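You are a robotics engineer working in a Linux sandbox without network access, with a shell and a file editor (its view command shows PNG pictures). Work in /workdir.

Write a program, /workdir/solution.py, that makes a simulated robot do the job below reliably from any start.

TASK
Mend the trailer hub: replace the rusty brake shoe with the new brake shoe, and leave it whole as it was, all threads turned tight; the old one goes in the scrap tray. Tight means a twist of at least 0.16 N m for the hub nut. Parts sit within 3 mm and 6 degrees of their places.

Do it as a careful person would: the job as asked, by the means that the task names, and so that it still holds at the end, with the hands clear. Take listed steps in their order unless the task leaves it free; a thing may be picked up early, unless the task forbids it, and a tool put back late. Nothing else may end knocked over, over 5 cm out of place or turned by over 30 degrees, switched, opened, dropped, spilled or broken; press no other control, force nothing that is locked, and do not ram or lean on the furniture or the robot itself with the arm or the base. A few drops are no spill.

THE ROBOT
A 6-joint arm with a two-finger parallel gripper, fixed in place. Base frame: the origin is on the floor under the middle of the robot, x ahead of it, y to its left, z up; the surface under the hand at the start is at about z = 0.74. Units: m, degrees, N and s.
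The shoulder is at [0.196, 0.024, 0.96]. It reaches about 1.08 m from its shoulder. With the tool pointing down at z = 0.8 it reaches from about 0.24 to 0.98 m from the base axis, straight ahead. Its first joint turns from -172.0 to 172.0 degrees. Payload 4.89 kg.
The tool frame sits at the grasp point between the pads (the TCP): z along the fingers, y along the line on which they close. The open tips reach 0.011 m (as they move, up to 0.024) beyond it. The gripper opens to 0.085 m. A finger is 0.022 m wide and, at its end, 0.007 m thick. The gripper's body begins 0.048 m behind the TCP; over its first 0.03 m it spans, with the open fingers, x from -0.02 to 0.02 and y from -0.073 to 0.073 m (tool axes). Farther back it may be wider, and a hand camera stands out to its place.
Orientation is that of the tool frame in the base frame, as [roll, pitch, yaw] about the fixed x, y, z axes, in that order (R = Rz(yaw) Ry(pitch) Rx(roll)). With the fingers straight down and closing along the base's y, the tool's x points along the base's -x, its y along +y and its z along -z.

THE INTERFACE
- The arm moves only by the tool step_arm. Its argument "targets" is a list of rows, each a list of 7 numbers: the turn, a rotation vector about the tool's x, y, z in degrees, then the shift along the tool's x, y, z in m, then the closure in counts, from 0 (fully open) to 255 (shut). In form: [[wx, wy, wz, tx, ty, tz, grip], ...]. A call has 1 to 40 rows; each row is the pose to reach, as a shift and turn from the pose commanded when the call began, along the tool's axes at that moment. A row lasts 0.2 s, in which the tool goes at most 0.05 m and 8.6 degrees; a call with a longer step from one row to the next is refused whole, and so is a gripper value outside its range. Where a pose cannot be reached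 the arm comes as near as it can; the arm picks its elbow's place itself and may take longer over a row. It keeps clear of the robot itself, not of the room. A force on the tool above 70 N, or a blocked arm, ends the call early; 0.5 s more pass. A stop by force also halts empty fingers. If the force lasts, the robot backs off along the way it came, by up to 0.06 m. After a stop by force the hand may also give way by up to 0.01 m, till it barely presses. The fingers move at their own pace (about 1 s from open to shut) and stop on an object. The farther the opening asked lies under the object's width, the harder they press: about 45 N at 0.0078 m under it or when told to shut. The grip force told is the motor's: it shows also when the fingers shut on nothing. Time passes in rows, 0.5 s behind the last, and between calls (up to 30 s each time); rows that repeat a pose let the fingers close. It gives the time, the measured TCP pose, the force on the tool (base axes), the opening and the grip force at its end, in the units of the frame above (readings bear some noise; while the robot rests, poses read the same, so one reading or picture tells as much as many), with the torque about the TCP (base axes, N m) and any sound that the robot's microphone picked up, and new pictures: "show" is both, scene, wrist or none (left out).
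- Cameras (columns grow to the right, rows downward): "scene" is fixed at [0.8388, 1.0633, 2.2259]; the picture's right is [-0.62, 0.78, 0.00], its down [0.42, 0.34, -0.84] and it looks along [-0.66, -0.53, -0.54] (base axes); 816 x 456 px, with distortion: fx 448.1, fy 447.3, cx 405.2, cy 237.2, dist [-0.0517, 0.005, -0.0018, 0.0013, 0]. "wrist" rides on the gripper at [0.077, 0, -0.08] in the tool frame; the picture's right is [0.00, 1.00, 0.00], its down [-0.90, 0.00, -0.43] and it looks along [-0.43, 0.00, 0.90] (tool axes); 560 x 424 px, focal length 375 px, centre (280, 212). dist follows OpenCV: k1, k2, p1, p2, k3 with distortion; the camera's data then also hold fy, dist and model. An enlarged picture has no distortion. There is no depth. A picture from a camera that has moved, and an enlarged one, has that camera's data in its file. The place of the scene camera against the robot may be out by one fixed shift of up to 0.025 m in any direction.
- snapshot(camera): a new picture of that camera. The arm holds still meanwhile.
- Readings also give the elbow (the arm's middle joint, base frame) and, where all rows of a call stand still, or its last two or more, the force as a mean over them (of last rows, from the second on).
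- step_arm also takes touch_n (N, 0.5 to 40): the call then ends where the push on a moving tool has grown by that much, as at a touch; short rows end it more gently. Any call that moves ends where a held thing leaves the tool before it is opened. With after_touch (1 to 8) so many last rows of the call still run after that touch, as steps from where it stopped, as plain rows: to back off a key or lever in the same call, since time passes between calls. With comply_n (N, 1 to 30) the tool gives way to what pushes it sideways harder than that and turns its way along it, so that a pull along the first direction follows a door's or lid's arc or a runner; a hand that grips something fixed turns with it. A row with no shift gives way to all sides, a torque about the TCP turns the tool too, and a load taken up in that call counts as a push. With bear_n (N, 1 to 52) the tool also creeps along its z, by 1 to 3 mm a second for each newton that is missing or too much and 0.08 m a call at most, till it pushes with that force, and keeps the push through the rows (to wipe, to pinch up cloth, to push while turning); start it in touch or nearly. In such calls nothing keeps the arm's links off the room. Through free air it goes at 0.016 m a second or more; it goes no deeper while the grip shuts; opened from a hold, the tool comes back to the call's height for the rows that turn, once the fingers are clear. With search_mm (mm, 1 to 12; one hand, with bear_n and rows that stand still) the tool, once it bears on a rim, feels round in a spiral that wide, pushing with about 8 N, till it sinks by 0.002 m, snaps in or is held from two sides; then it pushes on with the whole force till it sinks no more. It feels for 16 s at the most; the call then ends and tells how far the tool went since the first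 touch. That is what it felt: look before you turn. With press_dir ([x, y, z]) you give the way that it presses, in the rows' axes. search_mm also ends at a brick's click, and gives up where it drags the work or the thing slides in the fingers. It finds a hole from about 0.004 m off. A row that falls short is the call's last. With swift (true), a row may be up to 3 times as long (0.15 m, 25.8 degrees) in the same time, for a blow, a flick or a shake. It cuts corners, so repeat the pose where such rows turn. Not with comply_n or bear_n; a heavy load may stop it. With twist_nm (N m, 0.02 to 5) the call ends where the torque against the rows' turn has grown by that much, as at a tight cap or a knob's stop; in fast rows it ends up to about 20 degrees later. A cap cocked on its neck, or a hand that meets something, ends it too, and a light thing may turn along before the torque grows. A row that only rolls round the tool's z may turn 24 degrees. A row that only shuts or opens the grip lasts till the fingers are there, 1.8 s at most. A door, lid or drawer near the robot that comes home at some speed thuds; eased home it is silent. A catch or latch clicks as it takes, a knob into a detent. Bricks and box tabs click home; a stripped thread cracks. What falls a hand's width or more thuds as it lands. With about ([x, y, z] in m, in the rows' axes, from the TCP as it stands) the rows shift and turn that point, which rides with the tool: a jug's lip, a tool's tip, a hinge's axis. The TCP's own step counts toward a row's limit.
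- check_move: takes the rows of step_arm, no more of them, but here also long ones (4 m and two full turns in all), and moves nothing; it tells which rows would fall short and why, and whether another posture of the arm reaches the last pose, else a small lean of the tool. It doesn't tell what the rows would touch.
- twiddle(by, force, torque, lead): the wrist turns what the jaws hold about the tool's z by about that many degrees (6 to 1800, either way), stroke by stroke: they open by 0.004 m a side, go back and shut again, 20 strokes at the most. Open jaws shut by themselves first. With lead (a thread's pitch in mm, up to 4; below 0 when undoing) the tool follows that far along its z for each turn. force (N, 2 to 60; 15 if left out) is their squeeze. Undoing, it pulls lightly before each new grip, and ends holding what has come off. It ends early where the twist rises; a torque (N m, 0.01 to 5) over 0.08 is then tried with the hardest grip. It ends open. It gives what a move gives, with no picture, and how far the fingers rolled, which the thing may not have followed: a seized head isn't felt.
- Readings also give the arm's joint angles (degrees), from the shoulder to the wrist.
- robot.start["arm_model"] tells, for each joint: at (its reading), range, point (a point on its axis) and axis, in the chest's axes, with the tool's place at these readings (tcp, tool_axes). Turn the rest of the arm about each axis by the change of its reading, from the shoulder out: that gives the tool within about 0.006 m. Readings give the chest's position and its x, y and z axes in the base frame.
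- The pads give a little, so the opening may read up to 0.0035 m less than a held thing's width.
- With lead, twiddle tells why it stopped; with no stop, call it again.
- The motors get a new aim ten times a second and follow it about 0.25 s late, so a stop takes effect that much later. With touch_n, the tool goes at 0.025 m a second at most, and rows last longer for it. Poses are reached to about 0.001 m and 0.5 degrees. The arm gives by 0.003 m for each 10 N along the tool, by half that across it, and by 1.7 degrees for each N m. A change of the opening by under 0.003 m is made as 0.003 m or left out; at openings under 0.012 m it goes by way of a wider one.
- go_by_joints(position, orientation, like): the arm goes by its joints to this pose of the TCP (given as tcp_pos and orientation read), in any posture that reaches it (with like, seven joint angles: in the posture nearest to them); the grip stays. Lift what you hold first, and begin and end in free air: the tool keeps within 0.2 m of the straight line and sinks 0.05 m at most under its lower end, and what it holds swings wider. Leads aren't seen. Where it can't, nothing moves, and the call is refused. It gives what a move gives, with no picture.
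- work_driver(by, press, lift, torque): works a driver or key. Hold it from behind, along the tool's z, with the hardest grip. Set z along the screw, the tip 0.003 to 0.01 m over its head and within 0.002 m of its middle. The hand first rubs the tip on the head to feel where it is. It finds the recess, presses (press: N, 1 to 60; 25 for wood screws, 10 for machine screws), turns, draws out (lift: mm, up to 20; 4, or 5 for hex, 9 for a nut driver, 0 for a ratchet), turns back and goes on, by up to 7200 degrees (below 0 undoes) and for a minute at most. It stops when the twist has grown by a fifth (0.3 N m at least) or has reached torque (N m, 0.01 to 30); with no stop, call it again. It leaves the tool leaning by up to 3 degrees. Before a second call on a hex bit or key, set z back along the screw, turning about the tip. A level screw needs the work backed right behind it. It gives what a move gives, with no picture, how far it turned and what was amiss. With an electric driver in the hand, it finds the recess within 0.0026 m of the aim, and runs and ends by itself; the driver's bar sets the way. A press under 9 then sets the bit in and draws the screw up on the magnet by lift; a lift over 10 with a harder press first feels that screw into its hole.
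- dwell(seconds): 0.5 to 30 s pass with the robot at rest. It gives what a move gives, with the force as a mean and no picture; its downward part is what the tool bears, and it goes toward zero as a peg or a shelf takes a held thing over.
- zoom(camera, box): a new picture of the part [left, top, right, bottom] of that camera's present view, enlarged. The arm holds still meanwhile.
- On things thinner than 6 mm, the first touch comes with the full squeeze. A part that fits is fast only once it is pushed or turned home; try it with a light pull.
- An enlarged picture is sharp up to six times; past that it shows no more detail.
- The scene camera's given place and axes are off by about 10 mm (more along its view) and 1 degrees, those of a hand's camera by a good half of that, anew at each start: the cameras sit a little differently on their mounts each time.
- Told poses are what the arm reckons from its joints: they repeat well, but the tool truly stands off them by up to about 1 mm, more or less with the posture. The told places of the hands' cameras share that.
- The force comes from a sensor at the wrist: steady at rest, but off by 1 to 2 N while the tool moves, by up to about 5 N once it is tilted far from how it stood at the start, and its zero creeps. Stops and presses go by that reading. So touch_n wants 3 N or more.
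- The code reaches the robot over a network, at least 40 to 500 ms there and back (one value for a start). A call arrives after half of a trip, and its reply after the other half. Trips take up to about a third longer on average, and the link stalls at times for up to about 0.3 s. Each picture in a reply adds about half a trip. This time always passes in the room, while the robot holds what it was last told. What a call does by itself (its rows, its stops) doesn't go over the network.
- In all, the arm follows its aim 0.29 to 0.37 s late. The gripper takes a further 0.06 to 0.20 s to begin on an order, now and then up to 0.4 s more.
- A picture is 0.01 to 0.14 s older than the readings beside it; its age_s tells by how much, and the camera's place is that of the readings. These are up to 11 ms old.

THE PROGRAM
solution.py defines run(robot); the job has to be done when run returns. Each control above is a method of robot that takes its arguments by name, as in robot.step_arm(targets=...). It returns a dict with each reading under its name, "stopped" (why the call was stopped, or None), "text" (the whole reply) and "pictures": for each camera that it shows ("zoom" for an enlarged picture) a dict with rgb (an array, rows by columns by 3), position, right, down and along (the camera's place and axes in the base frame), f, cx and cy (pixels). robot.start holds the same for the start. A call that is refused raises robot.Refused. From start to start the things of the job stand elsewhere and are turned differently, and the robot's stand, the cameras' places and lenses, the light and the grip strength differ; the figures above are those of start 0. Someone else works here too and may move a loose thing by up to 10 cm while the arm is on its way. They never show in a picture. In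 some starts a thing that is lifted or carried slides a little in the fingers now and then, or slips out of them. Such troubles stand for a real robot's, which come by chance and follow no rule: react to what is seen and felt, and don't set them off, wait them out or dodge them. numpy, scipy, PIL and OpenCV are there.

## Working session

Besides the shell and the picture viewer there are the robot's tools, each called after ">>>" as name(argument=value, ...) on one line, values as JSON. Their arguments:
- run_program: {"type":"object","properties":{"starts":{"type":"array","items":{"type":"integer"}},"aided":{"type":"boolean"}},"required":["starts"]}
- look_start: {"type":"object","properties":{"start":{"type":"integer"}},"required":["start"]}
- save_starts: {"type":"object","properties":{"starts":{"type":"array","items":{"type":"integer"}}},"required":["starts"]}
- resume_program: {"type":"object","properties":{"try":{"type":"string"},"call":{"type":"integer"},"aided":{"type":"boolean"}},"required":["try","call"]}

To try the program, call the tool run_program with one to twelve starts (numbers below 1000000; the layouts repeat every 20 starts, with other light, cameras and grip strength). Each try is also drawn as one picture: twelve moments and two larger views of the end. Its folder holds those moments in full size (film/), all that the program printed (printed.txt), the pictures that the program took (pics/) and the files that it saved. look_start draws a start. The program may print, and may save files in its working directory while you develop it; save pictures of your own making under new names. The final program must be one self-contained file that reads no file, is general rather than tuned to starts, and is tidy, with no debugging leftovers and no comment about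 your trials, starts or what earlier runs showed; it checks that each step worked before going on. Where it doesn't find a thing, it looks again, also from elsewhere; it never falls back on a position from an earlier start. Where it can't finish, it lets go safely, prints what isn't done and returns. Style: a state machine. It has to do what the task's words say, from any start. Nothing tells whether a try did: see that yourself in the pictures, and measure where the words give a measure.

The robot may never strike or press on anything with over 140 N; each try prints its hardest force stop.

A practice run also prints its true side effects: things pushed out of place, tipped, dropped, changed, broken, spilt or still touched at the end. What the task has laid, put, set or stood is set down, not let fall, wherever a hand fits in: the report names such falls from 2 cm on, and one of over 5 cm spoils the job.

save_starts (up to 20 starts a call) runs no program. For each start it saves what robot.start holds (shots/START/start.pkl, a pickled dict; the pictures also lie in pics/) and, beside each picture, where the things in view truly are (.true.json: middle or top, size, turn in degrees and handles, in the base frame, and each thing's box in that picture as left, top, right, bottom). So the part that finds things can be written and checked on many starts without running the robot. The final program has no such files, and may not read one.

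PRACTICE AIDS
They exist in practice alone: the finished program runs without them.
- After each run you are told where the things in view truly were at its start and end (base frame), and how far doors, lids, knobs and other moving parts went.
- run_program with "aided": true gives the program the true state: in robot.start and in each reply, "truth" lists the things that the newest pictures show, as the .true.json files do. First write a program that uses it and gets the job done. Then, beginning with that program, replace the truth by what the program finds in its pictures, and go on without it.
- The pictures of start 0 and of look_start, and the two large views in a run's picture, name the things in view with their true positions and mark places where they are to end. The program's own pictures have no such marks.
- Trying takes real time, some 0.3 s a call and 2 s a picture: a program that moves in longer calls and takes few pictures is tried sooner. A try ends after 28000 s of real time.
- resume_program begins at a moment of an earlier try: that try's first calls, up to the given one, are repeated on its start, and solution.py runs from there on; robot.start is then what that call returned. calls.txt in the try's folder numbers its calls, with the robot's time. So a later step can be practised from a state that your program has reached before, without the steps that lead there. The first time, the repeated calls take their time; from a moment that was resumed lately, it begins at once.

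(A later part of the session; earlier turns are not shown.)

```bash
cd /workdir; cat src/e_bench.py
```

```text
# ---------------------------------------------------------------- the bench

# Whatever stands in the way is a set of posts: x, y, z of the top, and radius.

PLATE, BACKING, WEB = 0.012, 0.03, 0.048    # levels over the pan
STAND = np.array([[0, 0, 0.143, 0.0125], [0, 0, 0.103, 0.0165], [0, 0, 0.053, 0.026], [0, 0, BACKING, 0.09],
                  [0.06, 0, 0.072, 0.002], [-0.06, 0, 0.072, 0.002]]
                 + [[x, y, PLATE, 0.018] for x, y in product(np.linspace(-0.078, 0.078, 7), repeat=2)]
                 + [[x, y, top, 0.03] for x in np.arange(-0.3, 0.31, 0.04) for y, top in ((-0.225, 0.12), (-0.27, 0.26))])
PAN_MIDDLE, PAN_HALF = np.array([0, 0.02]), np.array([0.42, 0.17])
CAMERA = np.array([0.077, 0, -0.08])
MARGIN = 0.018


def hand_slabs(opening):
    """Fingertips, knuckles, body, camera and wrist, as the ranges of x and y at some z of the tool."""
    half = opening / 2
    return [((-0.011, 0.011), (side * half, side * (half + reach)), z) for side in (-1, 1)
            for reach, z in ((0.007, tip_reach(opening)), (0.014, -0.012), (0.03, -0.03))] + [
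        ((-0.02, 0.02), (-0.073, 0.073), -0.048), ((0.05, 0.1), (-0.035, 0.035), -0.06),
        ((-0.04, 0.04), (-0.04, 0.04), -0.08), ((-0.05, 0.05), (-0.05, 0.05), -0.14),
        ((-0.06, 0.06), (-0.06, 0.06), -0.2), ((-0.06, 0.06), (-0.06, 0.06), -0.3)]


def hand_room(tool, opening, posts):
    """The least distance between the hand and the posts."""
    points = tool.point([[x, y, z] for xs, ys, z in hand_slabs(opening)
                         for x in np.linspace(*xs, 5) for y in np.linspace(*ys, 2 + int(abs(ys[1] - ys[0]) / 0.012))])
    return np.maximum(span(points[:, None], posts[:, :3]) - posts[:, 3], points[:, 2:] - posts[:, 2]).min()


def floor_room(posts, others):
    """The least level distance between two sets of posts."""
    return (span(posts[:, None], others) - posts[:, 3:] - others[:, 3]).min(initial=np.inf)


def arch(points):
    """The corners of the upper hull of points in a row."""
    excess = points[:, 2] - np.linspace(points[0, 2], points[-1, 2], len(points))
    peak = excess.argmax()
    return [points[0], points[-1]] if excess[peak] < 0.002 else arch(points[:peak + 1])[:-1] + arch(points[peak:])


class Bench:
    """What stands where. The hub's frame lies on the pan, with y towards the robot."""

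    def __init__(self, hub, things, drum):
        self.hub, self.things, self.drum = hub, things, drum
        self.level = hub.centre[2]
        self.stand = np.c_[hub.point(STAND[:, :3]), STAND[:, 3]]

    def others(self, part):
        return [thing for thing in self.things if thing is not part and thing.pose is not None]

    def posts(self, without=None):
        return np.vstack([self.stand] + [thing.posts_at(thing.pose) for thing in self.others(without)])

    def route(self, start, end, opening, part=None, hold=None):
        """Places between two tool poses, that take the hand and its load over everything however it turns."""
        discs = [(np.hypot(max(map(abs, xs)), max(map(abs, ys))), z) for xs, ys, z in hand_slabs(opening)]
        lowest = 0.09
        if hold is not None:
            depth = hold.centre[2] + part.depth(down(0) @ hold.axes) + 0.004
            discs.append((span(hold.point(part.hull), np.zeros(3)).max(), depth))
            lowest = 0.04 + depth
        lowest += 0.15 * max(np.hypot(*pose.axes[:2, 2]) for pose in (start, end))
        radii, depths = np.transpose(discs)
        posts = self.posts(part if hold is not None else None)
        line = np.linspace(start.centre, end.centre, 2 + int(span(start.centre, end.centre) / 0.01))
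        near = (span(line[:, None], posts[:, :3]) - posts[:, 3])[..., None] < radii + MARGIN
        needed = np.where(near, posts[:, 2:3] + depths + MARGIN, self.level + lowest).max((1, 2))
        line[:, 2] = np.maximum(line[:, 2], np.maximum(needed, self.level + lowest))
        return arch(line) + [end.centre]

    def round_hub(self, start, end):
        """Places in front of the brake, on the way from one side of it to the other."""
        first, last = (wrap(heading(self.hub.local(place)) - 90) for place in (start, end))
        bearings = [bearing for bearing in (-30, 30) if min(first, last) < bearing < max(first, last)]
        return [self.hub.point(polar(0.165, 90 + bearing, 0.12)) for bearing in sorted(bearings, reverse=first > last)]

    def over(self, tool):
        """The same pose, raised till the open hand is clear."""
        posts = self.posts()
        while hand_room(tool, FULL_OPENING, posts) < 0.01:
            tool = tool.shifted(0.005 * UP)
        return tool

    def hidden(self, part, tool):
        """The share of a part that other things hide from the hand's camera."""
        posts = self.posts(part)
        sights = np.linspace(part.pose.point(part.hull[::3]), tool.point(CAMERA), 30)[1:, :, None]
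        return ((span(sights, posts[:, :3]) < posts[:, 3]) & (sights[..., 2] < posts[:, 2])).any((0, 2)).mean()

    def ledges(self, part):
        """The levels on which a part may lie, each with a test for the points that belong to it."""
        def within(centre, radius):
            return lambda points: span(points, centre) < radius

        def off_hub(points):
            return abs(self.hub.local(points)[..., :2]).max(-1)

        hub, drum = self.hub.centre, self.drum
        ledges = {self.level: lambda points: off_hub(points) > 0.095}
        if part.seat is not None:
            ledges[self.level + PLATE] = lambda points: off_hub(points) < 0.1
            if part is drum or not drum.seated:
                ledges.update({self.level + BACKING: within(hub, 0.095), self.level + WEB: within(hub, 0.08)})
            if part is not drum:
                ledges[drum.pose.centre[2]] = within(drum.pose.centre, drum.radius)
        return ledges

    def search(self, view, part, mirages):
        """Poses of a part in a picture, leaving out its kin and the places where it proved not to be."""
        ledges = self.ledges(part)
        for share in (0.2, 0.6, 1.0) if part.seat is not None else ():     # caught on its pin
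            level = part.seat.centre[2] - part.foot + share * part.entry
            ledges[level] = lambda points: span(points, part.anchor(part.seat)) < 0.015
        decoys = np.vstack([np.zeros((0, 4)), *mirages] + [thing.posts_at(thing.pose) for thing in self.others(part)
                                                           if part.kin and thing.kin == part.kin])

        def unclaimed(points):
            free, rays = np.full(len(points), True), (points - view.position) / (view.position[2] - points[:, 2:])
            for decoy in decoys:
                free &= span(view.position + rays * (view.position[2] - decoy[2]), decoy[:3]) > decoy[3] + 0.004
            return free

        def possible(points, level):
            u, v, _ = self.hub.local(points).T
            return ledges[level](points) & (abs(u) < 0.55) & (v > -0.18) & (v < 0.35) & unclaimed(points)

        return [pose for pose in search(view, part, list(ledges), possible)
                if unclaimed(pose.point(part.look_at(pose.axes).outline[:, :3])).mean() > 0.4]

    def rest_near(self, part, pose):
        """The way of lying flat on a ledge that comes nearest to a pose."""
        pose = part.face_up(pose)
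        axes, height = max(part.rests, key=lambda rest: rest[0][2] @ pose.axes[2])
        levels = [level for level, holds in self.ledges(part).items() if holds(part.anchor(pose))]
        level = min(levels or [self.level], key=lambda level: abs(level + height - pose.centre[2]))
        change = pose.axes @ axes.T
        yaw = heading([change[0, 0] + change[1, 1], change[1, 0] - change[0, 1]])
        return Pose(at_height(pose.centre, level + height), turn("z", yaw) @ axes)

    def kept_free(self, part):
        """The places on the pan that big parts will need."""
        return np.array([[*self.hub.point([*thing.spot, 0]), thing.radius] for thing in self.others(part)
                         if thing.seated and isinstance(thing, (Drum, ReturnSpring))]).reshape(-1, 4)

    def is_aside(self, part):
        """Whether a part lies low, off the brake and in nothing's way."""
        posts = part.posts_at(part.pose)
        taken = np.vstack([[*self.hub.centre, 0.092], self.kept_free(part)]
                          + [thing.posts_at(thing.pose) for thing in self.others(part)])
        low = part.pose.centre[2] < self.level + PLATE + part.depth(part.pose.axes) + 0.003
        return low and floor_room(posts, taken) > 0.006

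    def berths(self, part, hold, opening):
        """Tool poses that set the held part down as upright as can be, the best first."""
        posts, spot = self.posts(part), self.hub.point([*part.spot, 0])
        taken = np.vstack([posts, self.kept_free(part)])
        tilts = part.righting(hold)

        def lowered(place, yaw, tilt, depth=None):
            axes = down(yaw, *tilt)
            pose = Pose(np.zeros(3), axes).carry(hold)
            shift = place - at_height(pose.point(part.middle), pose.centre[2])
            return Pose(shift + (depth or part.depth(pose.axes)) * UP, axes)

        if isinstance(part, ReturnSpring):      # across a corner of the plate, where its hooks hang free
            twist = Pose(np.zeros(3), down(0)).carry(hold).yaw
            corners = sorted((self.hub.point(polar(0.109, angle, PLATE)) for angle in range(45, 360, 90)),
                             key=lambda corner: span(corner, spot))
            loose = np.vstack([thing.posts_at(thing.pose) for thing in self.others(part)])
            for (tilt, slant), corner, askew, half in product(tilts, corners, (0, 14, -14), (0, 180)):
                outward = heading(corner - self.hub.centre)
                tool = lowered(corner, outward + wrap(90 - twist, 180) + half + askew, tilt, part.girth)
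                if (slant < 40 and floor_room(part.posts_at(tool.carry(hold)), loose) > 0.006
                        and hand_room(tool.shifted(0.008 * UP), opening, posts) > 0.004):
                    yield tool
        grid = self.hub.point([[u, v, 0] for u in np.arange(-0.38, 0.39, 0.02) for v in np.arange(-0.12, 0.17, 0.02)])
        places = sorted((place for place in [spot, *grid] if floor_room(np.r_[place, 0][None], taken) > 0.018),
                        key=lambda place: span(place, spot))
        for tilt, room in product(dict.fromkeys((tilts[0][0], (0, 0))), (0.015, 0.004)):
            yaws = [part.hand + k for k in (0, 30, -30, 60, -60, 90, -90, 180)]
            if np.hypot(*tilt) > 25:        # the arm then slants along the pan or towards the robot
                yaws = [self.hub.yaw + k + 90 * (tilt[1] != 0) for k in (0, 180)]
            for place, yaw in product(places, yaws):
                tool = lowered(place, yaw, tilt)
                footprint = part.posts_at(tool.carry(hold))
                inside = (abs(self.hub.local(footprint[:, :3])[:, :2] - PAN_MIDDLE) + footprint[:, 3:] < PAN_HALF - 0.015).all()
                if inside and floor_room(footprint, taken) > room and hand_room(tool, opening, posts) > 0.008:
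                    yield tool
```

```bash
cd /workdir; sed -n 1,300p src/f_job.py
```

```text
# ---------------------------------------------------------------- the job

class State(Enum):
    NEXT = auto()
    FIND_HUB = auto()
    CALIBRATE = auto()
    SURVEY = auto()
    LOCATE = auto()
    APPROACH = auto()
    GRIP = auto()
    LOOSEN = auto()
    SET_DOWN = auto()
    INSERT = auto()
    PRESS = auto()
    TIGHTEN = auto()
    RECOVER = auto()
    DONE = auto()


class Goal(Enum):
    HUB = "measure the hub"
    BRAKE = "measure the brake"
    FOUND = "find the {}"
    PARKED = "take off the {}"
    SCRAPPED = "scrap the {}"
    FITTED = "fit the {}"


BENCH_TOP = 0.745   # roughly; a touch on the hub gives the true level
ROUNDS = 20         # how often one step of the plan may be begun


class Job:
    """Each state is the method of its name, which returns the next state."""

    def __init__(self, robot):
        self.robot, self.arm = robot, Arm(robot)
        self.mount = np.zeros(6)
        self.hub = self.bench = None
        self.dust_cap, self.drum, self.tray = DustCap(), Drum(), Tray()
        self.old_shoe, self.new_shoe = RustyShoe(), Shoe()
        self.hub_parts = [self.dust_cap, Nut(), Washer(), Bearing(), self.drum]
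        self.springs = [ReturnSpring(-1), ReturnSpring(1)]
        self.brake_parts = [SteadyCap(), SteadySpring(), *self.springs]
        self.plan = [(Goal.HUB, None), (Goal.FOUND, self.tray), (Goal.FOUND, self.new_shoe),
                     *((Goal.PARKED, part) for part in self.hub_parts), (Goal.BRAKE, None),
                     *((Goal.PARKED, part) for part in self.brake_parts),
                     (Goal.FOUND, self.tray), (Goal.SCRAPPED, self.old_shoe), (Goal.FITTED, self.new_shoe),
                     *((Goal.FITTED, part) for part in self.brake_parts[::-1] + self.springs + self.hub_parts[::-1])]
        self.step = -1
        self.goal = self.part = self.view = self.grasp = self.hold = None
        self.rounds = self.presses = 0
        self.mirages, self.misses = [], []      # places where the part proved not to be, and grasps that failed

    def run(self):
        state = State.NEXT
        try:
            while state is not State.DONE:
                try:
                    state = getattr(self, state.name.lower())()
                except (Trouble, self.robot.Refused) as trouble:
                    print(f"{self.describe(self.goal, self.part)}: {trouble}")
                    self.count_round()
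                    state = State.RECOVER
            print("The hub has its new shoe and is whole again; the rusty shoe is in the scrap tray.")
        except GiveUp as reason:
            print(f"Giving up: {reason}. Not done:", "; ".join(self.describe(*step) for step in self.plan[self.step:]))
        self.withdraw()

    @staticmethod
    def describe(goal, part):
        return goal.value.format(part and part.name)

    def count_round(self):
        self.rounds += 1
        if self.rounds > ROUNDS:
            raise GiveUp("too many attempts")

    def first_state(self):
        return {Goal.HUB: State.FIND_HUB, Goal.BRAKE: State.SURVEY}.get(self.goal, State.LOCATE)

    # ---- moving and looking

    @property
    def facing(self):
        return self.hub.yaw + 90

    def move(self, tool, gap=None):
        arm = self.arm
        opening = arm.opening if gap is None else gap
        if arm.aim.is_near(tool) and opening < arm.opening + 0.003:
            places = [tool.centre]
        else:
            places = self.bench.route(arm.aim, tool, max(opening, arm.opening), self.part, self.hold)
        arm.go(places, tool.axes, gap=gap)

    def look(self):
        self.view = View(self.robot.snapshot(camera="wrist")["pictures"]["wrist"], self.mount)
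        return self.view

    def look_from(self, place, yaw):
        """A picture from this place or from one nearer to the robot; None where there is none."""
        for inward in (0, 0.04, 0.08, 0.14):
            tool = self.bench.over(Pose(place + polar(inward, heading(self.arm.base - place)), down(yaw)))
            if self.arm.reaches(tool):
                self.move(tool, FULL_OPENING)
                return self.look()
        return None

    def lookouts(self, part):
        """Places and yaws to look for a part from: over where it should be, then all over the pan."""
        last = self.hub.point([*part.spot, 0])
        if part.pose is not None:
            last = part.pose.point(part.middle)
            height = max(self.bench.level + (0.19 if span(last, self.hub.centre) < 0.09 else 0.135), last[2] + 0.04 + part.radius)
            yield at_height(last, height), part.side
            for spin in (0, 90, -90):
                yield at_height(last + polar(0.03, self.facing + spin), height + 0.04), self.facing + spin
        tour = [(u, 0.11, 90) for u in (-0.33, -0.17, 0, 0.17, 0.33)] + [(-0.08, -0.08, 180), (0.08, -0.08, 0)]
        tour += [(u, 0.24, 90) for u in (-0.2, 0.1, 0.35)]
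        for u, v, yaw in sorted(tour, key=lambda stop: span(self.hub.point([*stop[:2], 0]), last) + (stop[1] > 0.2)):
            yield self.hub.point([u, v, 0.23]), self.hub.yaw + yaw

    @staticmethod
    def confirm(view, part):
        """Whether a picture shows a part on its seat or where it was left."""
        if part.seat is not None and part.off_seat(part.pose) < 0.04:
            pose = part.fit([view], part.seat, 0.001, spin=part.spin)
            if pose.match > part.least_match and part.sits(pose):
                part.note_face(view, pose)
                part.pose = part.face_up(Pose(part.seat.centre, pose.axes))
                part.sure, part.seated = True, part.pose.tilt < 90
                return True
        if part.sure and not part.seated:
            pose = part.fit([view], part.pose, 0.002, spin=3)
            if pose.match > 0.7 and span(pose.centre, part.pose.centre) < 0.005:
                part.pose = pose
                return True
        return False

    def sight(self, part):
        """Looks from place to place till a part is plain to see; failing that, takes the best find."""
        finds = []
        for place, yaw in list(self.lookouts(part)):
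            view = self.look_from(place, yaw)
            if view is None:
                continue
            if part.pose is not None and self.confirm(view, part):
                return
            finds += [(pose, view, yaw) for pose in self.bench.search(view, part, self.mirages) if pose.match > 0.62][:1]
            if finds and finds[-1][0].match > 0.82:
                break
        if not finds:
            self.mirages, self.rounds = [], self.rounds + ROUNDS // 3
            raise Trouble(f"the {part.name} is nowhere to be seen")
        pose, self.view, part.side = max(finds, key=lambda find: find[0].match + find[0].merit)
        part.pose, part.sure, part.seated = part.face_up(pose), False, False

    # ---- states that measure

    def next(self):
        self.step += 1
        if self.step == len(self.plan):
            return State.DONE
        self.goal, self.part = self.plan[self.step]
        self.rounds = self.presses = 0
        self.mirages, self.misses = [], []
        return self.first_state()

    def find_hub(self):
        """Swings the hand round the robot, high up and looking outward, till it sees the hub."""
        arm = self.arm
        first = heading(arm.aim.centre - arm.base)
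        for swing in np.array([0, 35, -35, 70, -70, 105, -105]) * (1 if first < 0 else -1):
            here = arm.aim.centre - arm.base
            arc = [arm.base + polar(np.hypot(*here[:2]), bearing, here[2]) for bearing in np.linspace(heading(here), first + swing, 4)]
            way = arc + [at_height(arm.base + polar(0.5, first + swing), BENCH_TOP + 0.42)], down(first + swing + 180, -12)
            if not arm.can_go(*way):
                continue
            arm.go(*way, gap=FULL_OPENING)
            poses = search(self.look(), Hub(), [BENCH_TOP], lambda points, _: abs(span(points, arm.base) - 0.7) < 0.3)
            if poses and poses[0].score > 0.33:
                self.hub = upright(at_height(poses[0].centre, BENCH_TOP), heading(arm.base - poses[0].centre) - 90)
                return State.CALIBRATE
        raise Trouble("it is nowhere to be seen")

    def sight_face(self):
        """A picture with the drum's face in it, turned by the quarter that puts its y nearest to the hub's."""
        view, drum = self.look(), self.drum
        faces = search(view, drum, [BENCH_TOP + drum.home[2] - drum.foot], lambda points, _: span(points, self.hub.centre) < 0.11)
        if not faces or faces[0].score < 0.36:
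            return view, None
        return view, Pose(faces[0].centre, faces[0].axes @ turn("z", 90 * round(wrap(self.hub.yaw - faces[0].yaw) / 90)))

    def calibrate(self):
        """Finds the hub's place and the camera's from the bolt holes, and feels for the level."""
        arm, drum, cap = self.arm, self.drum, self.dust_cap
        arm.go([self.hub.point([0, 0.06, 0.3])], down(self.facing))
        _, face = self.sight_face()
        if face is None:
            raise Trouble("that was not the hub")
        self.hub, sightings = upright(at_height(face.centre, BENCH_TOP), face.yaw), []
        for yaw, v, height in ((90, 0, 0.28), (200, 0, 0.28), (200, 0, 0.2), (90, -0.05, 0.22), (90, 0, 0.2), (-10, 0, 0.2), (-10, 0, 0.28)):
            tool = Pose(self.hub.point([0, v, height]), down(self.hub.yaw + yaw))
            if arm.can_roll(tool) and arm.can_go([tool.centre], tool.axes):
                arm.go([tool.centre], tool.axes)
                view, face = self.sight_face()
                for hole in BOLT_HOLES if face else ():
                    found = fit([view], Look("light", ring(0.0056, 0, 24, hole=True)), upright(face.point(hole)), 0.0008)
                    sightings += [(view, hole, view.project(found.centre))] * int(found.match > 0.95)
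        if len(sightings) < 10:
            raise Trouble("too few bolt holes are in sight")
        _, face, _ = calibrate(sightings, self.hub.shifted(drum.home[2] * UP))
        top = at_height(face.centre, BENCH_TOP + cap.home[2] + cap.top + tip_reach(0.01))
        arm.go([top + 0.025 * UP], down(self.facing), gap=0.01)
        if not arm.feel(top - 0.02 * UP):
            raise Trouble("the dust cap is not there")
        level = BENCH_TOP + arm.pose.centre[2] - top[2]
        arm.rise(0.03)
        mount, face, error = calibrate(sightings, face.shifted((level - BENCH_TOP) * UP))
        if error > 0.8:
            raise Trouble("the pictures of the hub do not agree")
        self.mount, self.hub = mount, upright(at_height(face.centre, level), face.yaw)
        things = [part.mount(self.hub, self.facing, self.facing) for part in self.hub_parts]
        self.bench = Bench(self.hub, things + [self.tray, self.new_shoe], drum)
        return State.NEXT

    def survey(self):
        """Finds the rusty side of the open brake, and the brake's frame from its two steady caps."""
        caps, rust = [], []
        for half in (0, 180):
            side = self.hub.carry(upright([0, 0, 0], half))
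            view = self.look_from(side.point([0, 0, 0.185 + 0.01 * self.rounds]), side.yaw)
            if view is None:
                raise Trouble("the brake cannot be looked at")
            caps.append(SteadyCap().fit([view], side.carry(upright(SteadyCap.home)), 0.0015))
            rust.append(self.old_shoe.fit([view], side.carry(upright(Shoe.home)), 0.001, spin=1).match)
        if max(rust) < min(rust) + 0.25 or min(cap.match for cap in caps) < 0.6:
            raise Trouble("the brake does not look as it should")
        rusty, sound = caps if rust[0] > rust[1] else caps[::-1]
        yaw = heading(rusty.centre - sound.centre)
        brake = upright(at_height(rusty.centre, self.bench.level) - polar(SteadyCap.home[0], yaw), yaw)
        opposite = upright(brake.centre, yaw + 180)
        shoe_pose = self.new_shoe.pose
        for part in [*self.brake_parts, self.old_shoe, self.new_shoe]:
            part.mount(brake, self.facing, yaw)
        self.new_shoe.pose, self.new_shoe.side, self.new_shoe.seated = shoe_pose, self.facing, False
        self.bench.things += [*self.brake_parts, self.old_shoe, Block().mount(brake, 0, 0)]
        self.bench.things += [kind().mount(opposite, 0, 0) for kind in (Shoe, SteadyCap, SteadySpring, Block)]
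        return State.NEXT

    def locate(self):
        """Finds the part, and sees whether the step is done."""
        self.count_round()
        self.sight(self.part)
        return self.verdict()

    def verdict(self):
        part = self.part
        if self.goal is Goal.FOUND:
            return State.NEXT
        if self.goal is Goal.PARKED:
            return State.NEXT if part.sure and self.bench.is_aside(part) else State.APPROACH
        if self.goal is Goal.SCRAPPED:
            return State.NEXT if part.sure and self.is_scrapped() else State.APPROACH
        if part.seated and (part.fast or not (part.press or isinstance(part, Nut))):
            return State.NEXT
        return State.PRESS if part.seated and part.press and self.presses < 2 else State.APPROACH

    def is_scrapped(self):
        view, tray, shoe = self.view, self.tray, self.part
        if span(shoe.pose.centre, tray.pose.centre) < 0.2 and tray.fit([view], tray.pose, 0.001).match < 0.6:
            self.sight(tray)
            self.view = view
        return (abs(tray.pose.local(shoe.pose.point(shoe.hull))[:, :2]) < tray.half[:2]).all()

    # ---- states that handle a part

    def choose_grasp(self):
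        part, posts = self.part, self.bench.posts(self.part)
        wanted = part.hand if part.seated else part.side

        def cost(grasp):
            room = 1 if part.seated else hand_room(grasp.tool, grasp.opening, posts)
            slant = part.righting(grasp.tool.relate(part.pose))[0][1]
            failed = sum(miss.is_near(grasp.tool) for miss in self.misses if not part.seated)
            swing = abs(wrap(yaw_of(grasp.tool.axes) - wanted))
            detour = self.goal is Goal.FITTED and not grasp.fits
            return grasp.cost + 800 * max(0, 0.006 - room) + slant / (30 if slant < 60 else 8) + 2 * failed + 1.2 * detour + swing / 180

        grasps, ground = part.grasps(part.pose), part.pose.centre[2] - part.depth(part.pose.axes)
        grasps += [grasp.leaned(lean, ground) for grasp in grasps for lean in (-30, -15, 20, 40) if grasp.tool.tilt > 175]
        for grasp in sorted(grasps, key=cost):
            if self.arm.reaches(grasp.tool):
                return grasp
        raise GiveUp(f"the {part.name} is out of reach")

    def measure(self, views):
```

```bash
cd /workdir; sed -n 300,600p src/f_job.py
```

```text
    def measure(self, views):
        """The pose that the views bear out best; where it is in doubt, every view is searched for others."""
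        part = self.part

        def settle(guess, source):
            free = part.fit(views, triangulate(views, part.look_at(guess.axes), guess, source), 0.0015, 0.002, 3, 4, rounds=28)
            flat = part.fit(views, self.bench.rest_near(part, free), 0.001, spin=2)
            return Pose(flat.centre, flat.axes, flat.match, flat.score / 0.88) if flat.score > 0.88 * free.score else free

        poses = [settle(part.pose, views[0])]
        if poses[0].match < 0.85 or part.slant(poses[0].axes) > 0.1:
            poses += [settle(guess, view) for view in views for guess in self.bench.search(view, part, self.mirages)[:4]
                      if guess.match > 0.55]
        return max(poses, key=lambda pose: pose.merit)

    def approach(self):
        """Measures a loose part from near by and from two sides."""
        part, views = self.part, [self.view]
        self.grasp = self.choose_grasp()
        if part.seated:
            return State.GRIP
        tools = [self.bench.over(Pose(self.grasp.tool.centre + 0.045 * UP, down(yaw_of(self.grasp.tool.axes) + spin)))
                 for spin in (0, 60, -60, 120, -120, 180)]
        tools.sort(key=lambda tool: round(4 * self.bench.hidden(part, tool)))
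        for tool in list(islice(filter(self.arm.reaches, tools), 2))[::-1]:
            self.move(tool, FULL_OPENING)
            views.append(self.look())
        pose = self.measure(views)
        matches = [part.fit([view], pose, 0.0003, rounds=2).match for view in views]
        part.sure, part.side = min(max(matches[:-1], default=0), matches[-1]) > 0.45, yaw_of(self.arm.aim.axes)
        if not part.sure:
            self.distrust()
            raise Trouble("it is not where it seemed to be")
        part.note_face(views[-1], pose)
        part.pose = part.face_up(pose)
        part.seated = part.sits(pose) and abs(pose.centre[2] - part.seat.centre[2]) < 0.002 and part.pose.tilt < 4
        state = self.verdict()
        if state is not State.APPROACH:
            return state
        self.grasp = self.choose_grasp()
        return State.GRIP

    def distrust(self):
        """Leaves the place where the part seemed to be out of the next search."""
        self.part.sure = False
        self.mirages.append(np.r_[self.part.anchor(self.part.pose), 0.006])

    def grip(self):
        part, arm, tool = self.part, self.arm, self.grasp.tool
        back = -tool.axes[:, 2]
        clear = ((part.pose.point(part.hull) - tool.point(tip_reach(self.grasp.width) * UP)) @ back).max()
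        try:
            self.move(tool.shifted((np.clip(clear, 0.005, 0.04) + 0.01) * back), self.grasp.opening)
            arm.feel(tool.centre, way=back)
            short = (arm.pose.centre - tool.centre) @ back
            if short > 0.004:
                raise Trouble("the fingers met something on their way")
            arm.close(self.grasp.width, part.squeeze)
        except Trouble:
            self.misses.append(tool)
            if len(self.misses) % 3 == 0 and not part.seated and part.pose.match < 0.85:
                self.distrust()
            raise
        self.hold = tool.shifted(short * back).relate(part.pose)
        return State.LOOSEN

    def loosen(self):
        """Draws the part straight off its pin, if it is on one."""
        part, arm = self.part, self.arm
        part.sure = part.seated = part.fast = False
        if part.off_seat(part.pose) < 0.006:
            if isinstance(part, Nut):
                self.unscrew()
            elif part.press:
                arm.rise(0.012, pace=0.001)
            height = arm.aim.carry(self.hold).centre[2] - part.seat.centre[2]
            arm.rise(max(part.entry + 0.008 - height, 0.002), pace=0.012)
            if isinstance(part, RustyShoe):
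                arm.go([arm.aim.centre + 0.012 * UP, arm.aim.centre + self.way_out], pace=0.02)
        else:
            arm.rise(0.015, pace=0.008)
        return State.INSERT if self.goal is Goal.FITTED and self.grasp.fits else State.SET_DOWN

    def unscrew(self):
        """Turns the nut stroke by stroke, till a light pull lifts it."""
        nut, arm = self.part, self.arm
        for _ in range(12):
            back = nut.period * np.floor((arm.roll_limit - 1 - arm.roll) / nut.period)
            if back > 0:
                arm.least_width = None
                arm.spin(-back, gap=nut.opening)
                arm.close(nut.width, nut.squeeze)
            stroke = nut.period * np.floor((arm.roll_limit - 1 + arm.roll) / nut.period)
            arm.spin(stroke, nut.pitch * stroke / 360)
            before = arm.pose.centre[2]
            arm.push(-0.004)
            if arm.pose.centre[2] > before + 0.0025:
                return
            arm.push(0.004)
        arm.least_width = None
        raise Trouble("it does not come off")

    @property
    def way_out(self):
        """The shift that takes a shoe from over its pin out of the brake."""
        return 0.085 * self.part.seat.axes[:, 0] + 0.012 * UP

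    def carry(self, tool):
        """Moves the held part; a shoe goes low round the brake, its ends turned away from the bench's edge."""
        if isinstance(self.part, Shoe):
            axes = down(yaw_of(tool.axes) + self.facing - tool.carry(self.hold).yaw)
            for place in self.bench.round_hub(self.arm.aim.centre, tool.centre):
                if self.arm.reaches(Pose(place, axes)):
                    self.move(Pose(place, axes))
        self.move(tool)

    def tool_for(self, pose):
        """The tool's pose that puts the held part at this one."""
        axes = pose.axes @ self.hold.axes.T
        return Pose(pose.centre - axes @ self.hold.centre, axes)

    def scrap_berths(self):
        tray, shoe = self.tray.pose, self.part
        place = at_height(tray.centre, self.bench.level + Tray.floor + shoe.foot) + polar(0.01, heading(self.arm.base - tray.centre))
        tools = [self.tool_for(upright(place - polar(0.0485, yaw), yaw)) for yaw in (tray.yaw, tray.yaw + 180)]
        return sorted(tools, key=lambda tool: abs(wrap(yaw_of(tool.axes) - self.facing)))

    def choose_berth(self, blocked):
        berths = self.bench.berths(self.part, self.hold, self.grasp.opening)
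        if self.goal is Goal.SCRAPPED and blocked is None and self.part.slant(down(0) @ self.hold.axes) < 25:
            berths = chain(self.scrap_berths(), berths)
        for tool in islice((tool for tool in berths if blocked is None or span(tool.centre, blocked) > 0.08), 150):
            if self.arm.reaches(tool) and self.arm.reaches(Pose(tool.carry(self.hold).point(self.part.middle) + 0.03 * UP, down(self.facing))):
                return tool
        raise GiveUp(f"there is no room for the {self.part.name}")

    def set_down(self):
        """Lowers the part till it rests; if it meets something too early, tries another place."""
        part, arm, blocked = self.part, self.arm, None
        while True:
            tool = self.choose_berth(blocked)
            self.carry(tool.shifted(0.035 * UP))
            arm.feel(tool.centre - 0.01 * UP)
            if blocked is not None or arm.pose.centre[2] < tool.centre[2] + 0.009:
                break
            blocked = tool.centre
            arm.rise(0.03)
        pose = tool.carry(self.hold)
        if part.up is not None:
            part.up = pose.axes[:, 2]
        self.let_go(self.bench.rest_near(part, pose), yaw_of(tool.axes))
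        return State.LOCATE

    def let_go(self, pose, side):
        self.part.pose, self.part.side, self.part.sure, self.hold = pose, side, True, None
        self.arm.release(self.grasp.opening, 0.04)

    def seat_tool(self):
        """The tool's pose with the held part on its seat, turned as near to the usual yaw as its shape allows."""
        part = self.part
        spin = wrap(part.hand - yaw_of(self.tool_for(part.seat).axes))
        if part.period:
            spin = part.period * round(spin / part.period)
        tool = self.tool_for(Pose(part.seat.centre, turn("z", spin) @ part.seat.axes))
        if np.hypot(*tool.axes[:2, 2]) > np.sin(np.radians(7)):
            raise Trouble("it hangs askew in the fingers")
        return tool

    def gauge(self):
        """Sees how the part sits in the fingers."""
        part, tool = self.part, self.arm.pose
        expected = tool.carry(self.hold)
        sight = [self.look()], part.look_held(self.hold)
        pose = fit(*sight, expected, 0.001, spin=float(part.sways))
        if part.sways:
            free = fit(*sight, pose, 0.001, 0.001, 1, 3, rounds=24)
            pose = pose if pose.score > 0.93 * free.score else free
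        slid = np.linalg.norm(pose.point(part.nose) - expected.point(part.nose))
        if pose.match < 0.35 or slid > (0.005 if part.sways else 0.0015) or abs(self.arm.opening - self.grasp.width) > 0.003:
            raise Trouble("it has slid in the fingers")
        self.hold = tool.relate(pose if part.sways else expected.shifted(0.6 * (pose.centre - expected.centre)))

    def insert(self):
        """Lowers the part onto its seat; where it catches, follows the side push or feels round."""
        part, arm = self.part, self.arm
        above = self.seat_tool().shifted((part.entry + 0.012) * UP)
        if isinstance(part, Shoe):
            self.carry(above.shifted(self.way_out))
            arm.go([above.centre + 0.012 * UP, above.centre], pace=0.02)
        self.move(above)
        self.gauge()
        part.find_seat(self.view)
        tool = self.seat_tool()
        self.move(tool.shifted((part.entry + 0.008) * UP))
        free, aside = arm.force, np.zeros(3)

        def height():
            return arm.pose.centre[2] - tool.centre[2]

        for attempt in range(10):
            arm.feel(tool.centre + aside - 0.004 * UP)
            if height() > part.proud:
                arm.push(0.0025)
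            on_pin = attempt >= 4 and height() < min(part.entry - 0.006, 0.02)
            if height() <= part.proud or on_pin:
                break
            push = arm.force - free
            if push[2] > 3:
                side = np.hypot(*push[:2])
                aside = aside + 0.0007 * at_height(push, 0) / side if side > 1.2 else polar(0.001 + 0.00015 * attempt, 137 * attempt)
                arm.rise(0.007)
        else:
            raise Trouble("it does not go onto its seat")
        if isinstance(part, Nut):
            return State.TIGHTEN
        self.let_go(part.seat, part.gaze)
        return State.PRESS if part.press else State.LOCATE

    def press(self):
        """Presses the part home with the fingertips."""
        part, arm = self.part, self.arm
        self.presses += 1
        top = part.seat.centre + (part.top + tip_reach(part.press)) * UP - polar(part.ahead, part.hand)
        self.move(Pose(top + 0.016 * UP, down(part.hand)), part.press)
        if arm.feel(top - 0.003 * UP) and arm.pose.centre[2] < top[2] + 0.009:
            arm.sounds = ""
            for depth in (0.011, 0.007):
                arm.push(depth)
                if "snap" in arm.sounds:
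                    break
            part.fast = "snap" in arm.sounds if part.clicks else arm.pose.centre[2] < top[2] + 0.0012
        arm.go([top + 0.025 * UP], pace=0.01)
        return State.LOCATE

    def tighten(self):
        nut, arm = self.part, self.arm
        tool = self.seat_tool()
        nut.fast = arm.screw(nut.pitch, nut.torque) and arm.pose.centre[2] < tool.centre[2] + 0.0045
        self.let_go(nut.seat, nut.gaze)
        return State.LOCATE

    def recover(self):
        """Gets the hand clear; what it still holds is set down, to be taken anew."""
        part, arm = self.part, self.arm
        arm.ease()
        if arm.holding:
            arm.rise(0.02, pace=0.01)
            return State.SET_DOWN
        if self.hold is not None:
            fallen = arm.pose.carry(self.hold)
            part.pose = Pose(at_height(fallen.centre, self.bench.level + part.foot), fallen.axes)
            part.side, part.up, self.hold = yaw_of(arm.aim.axes), None, None
        arm.release(max(arm.opening, self.grasp.opening if self.grasp else 0), 0.04)
        return self.first_state()

    def withdraw(self):
        """Sets down what the hand still holds, and lifts the hand clear."""
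        arm = self.arm
        for move in (lambda: arm.holding and arm.feel(at_height(arm.aim.centre, self.bench.level)),
                     lambda: arm.release(min(arm.opening + 0.012, FULL_OPENING), 0.1)):
            try:
                move()
            except (Trouble, self.robot.Refused) as trouble:
                print(f"While withdrawing: {trouble}")


def run(robot):
    Job(robot).run()
```

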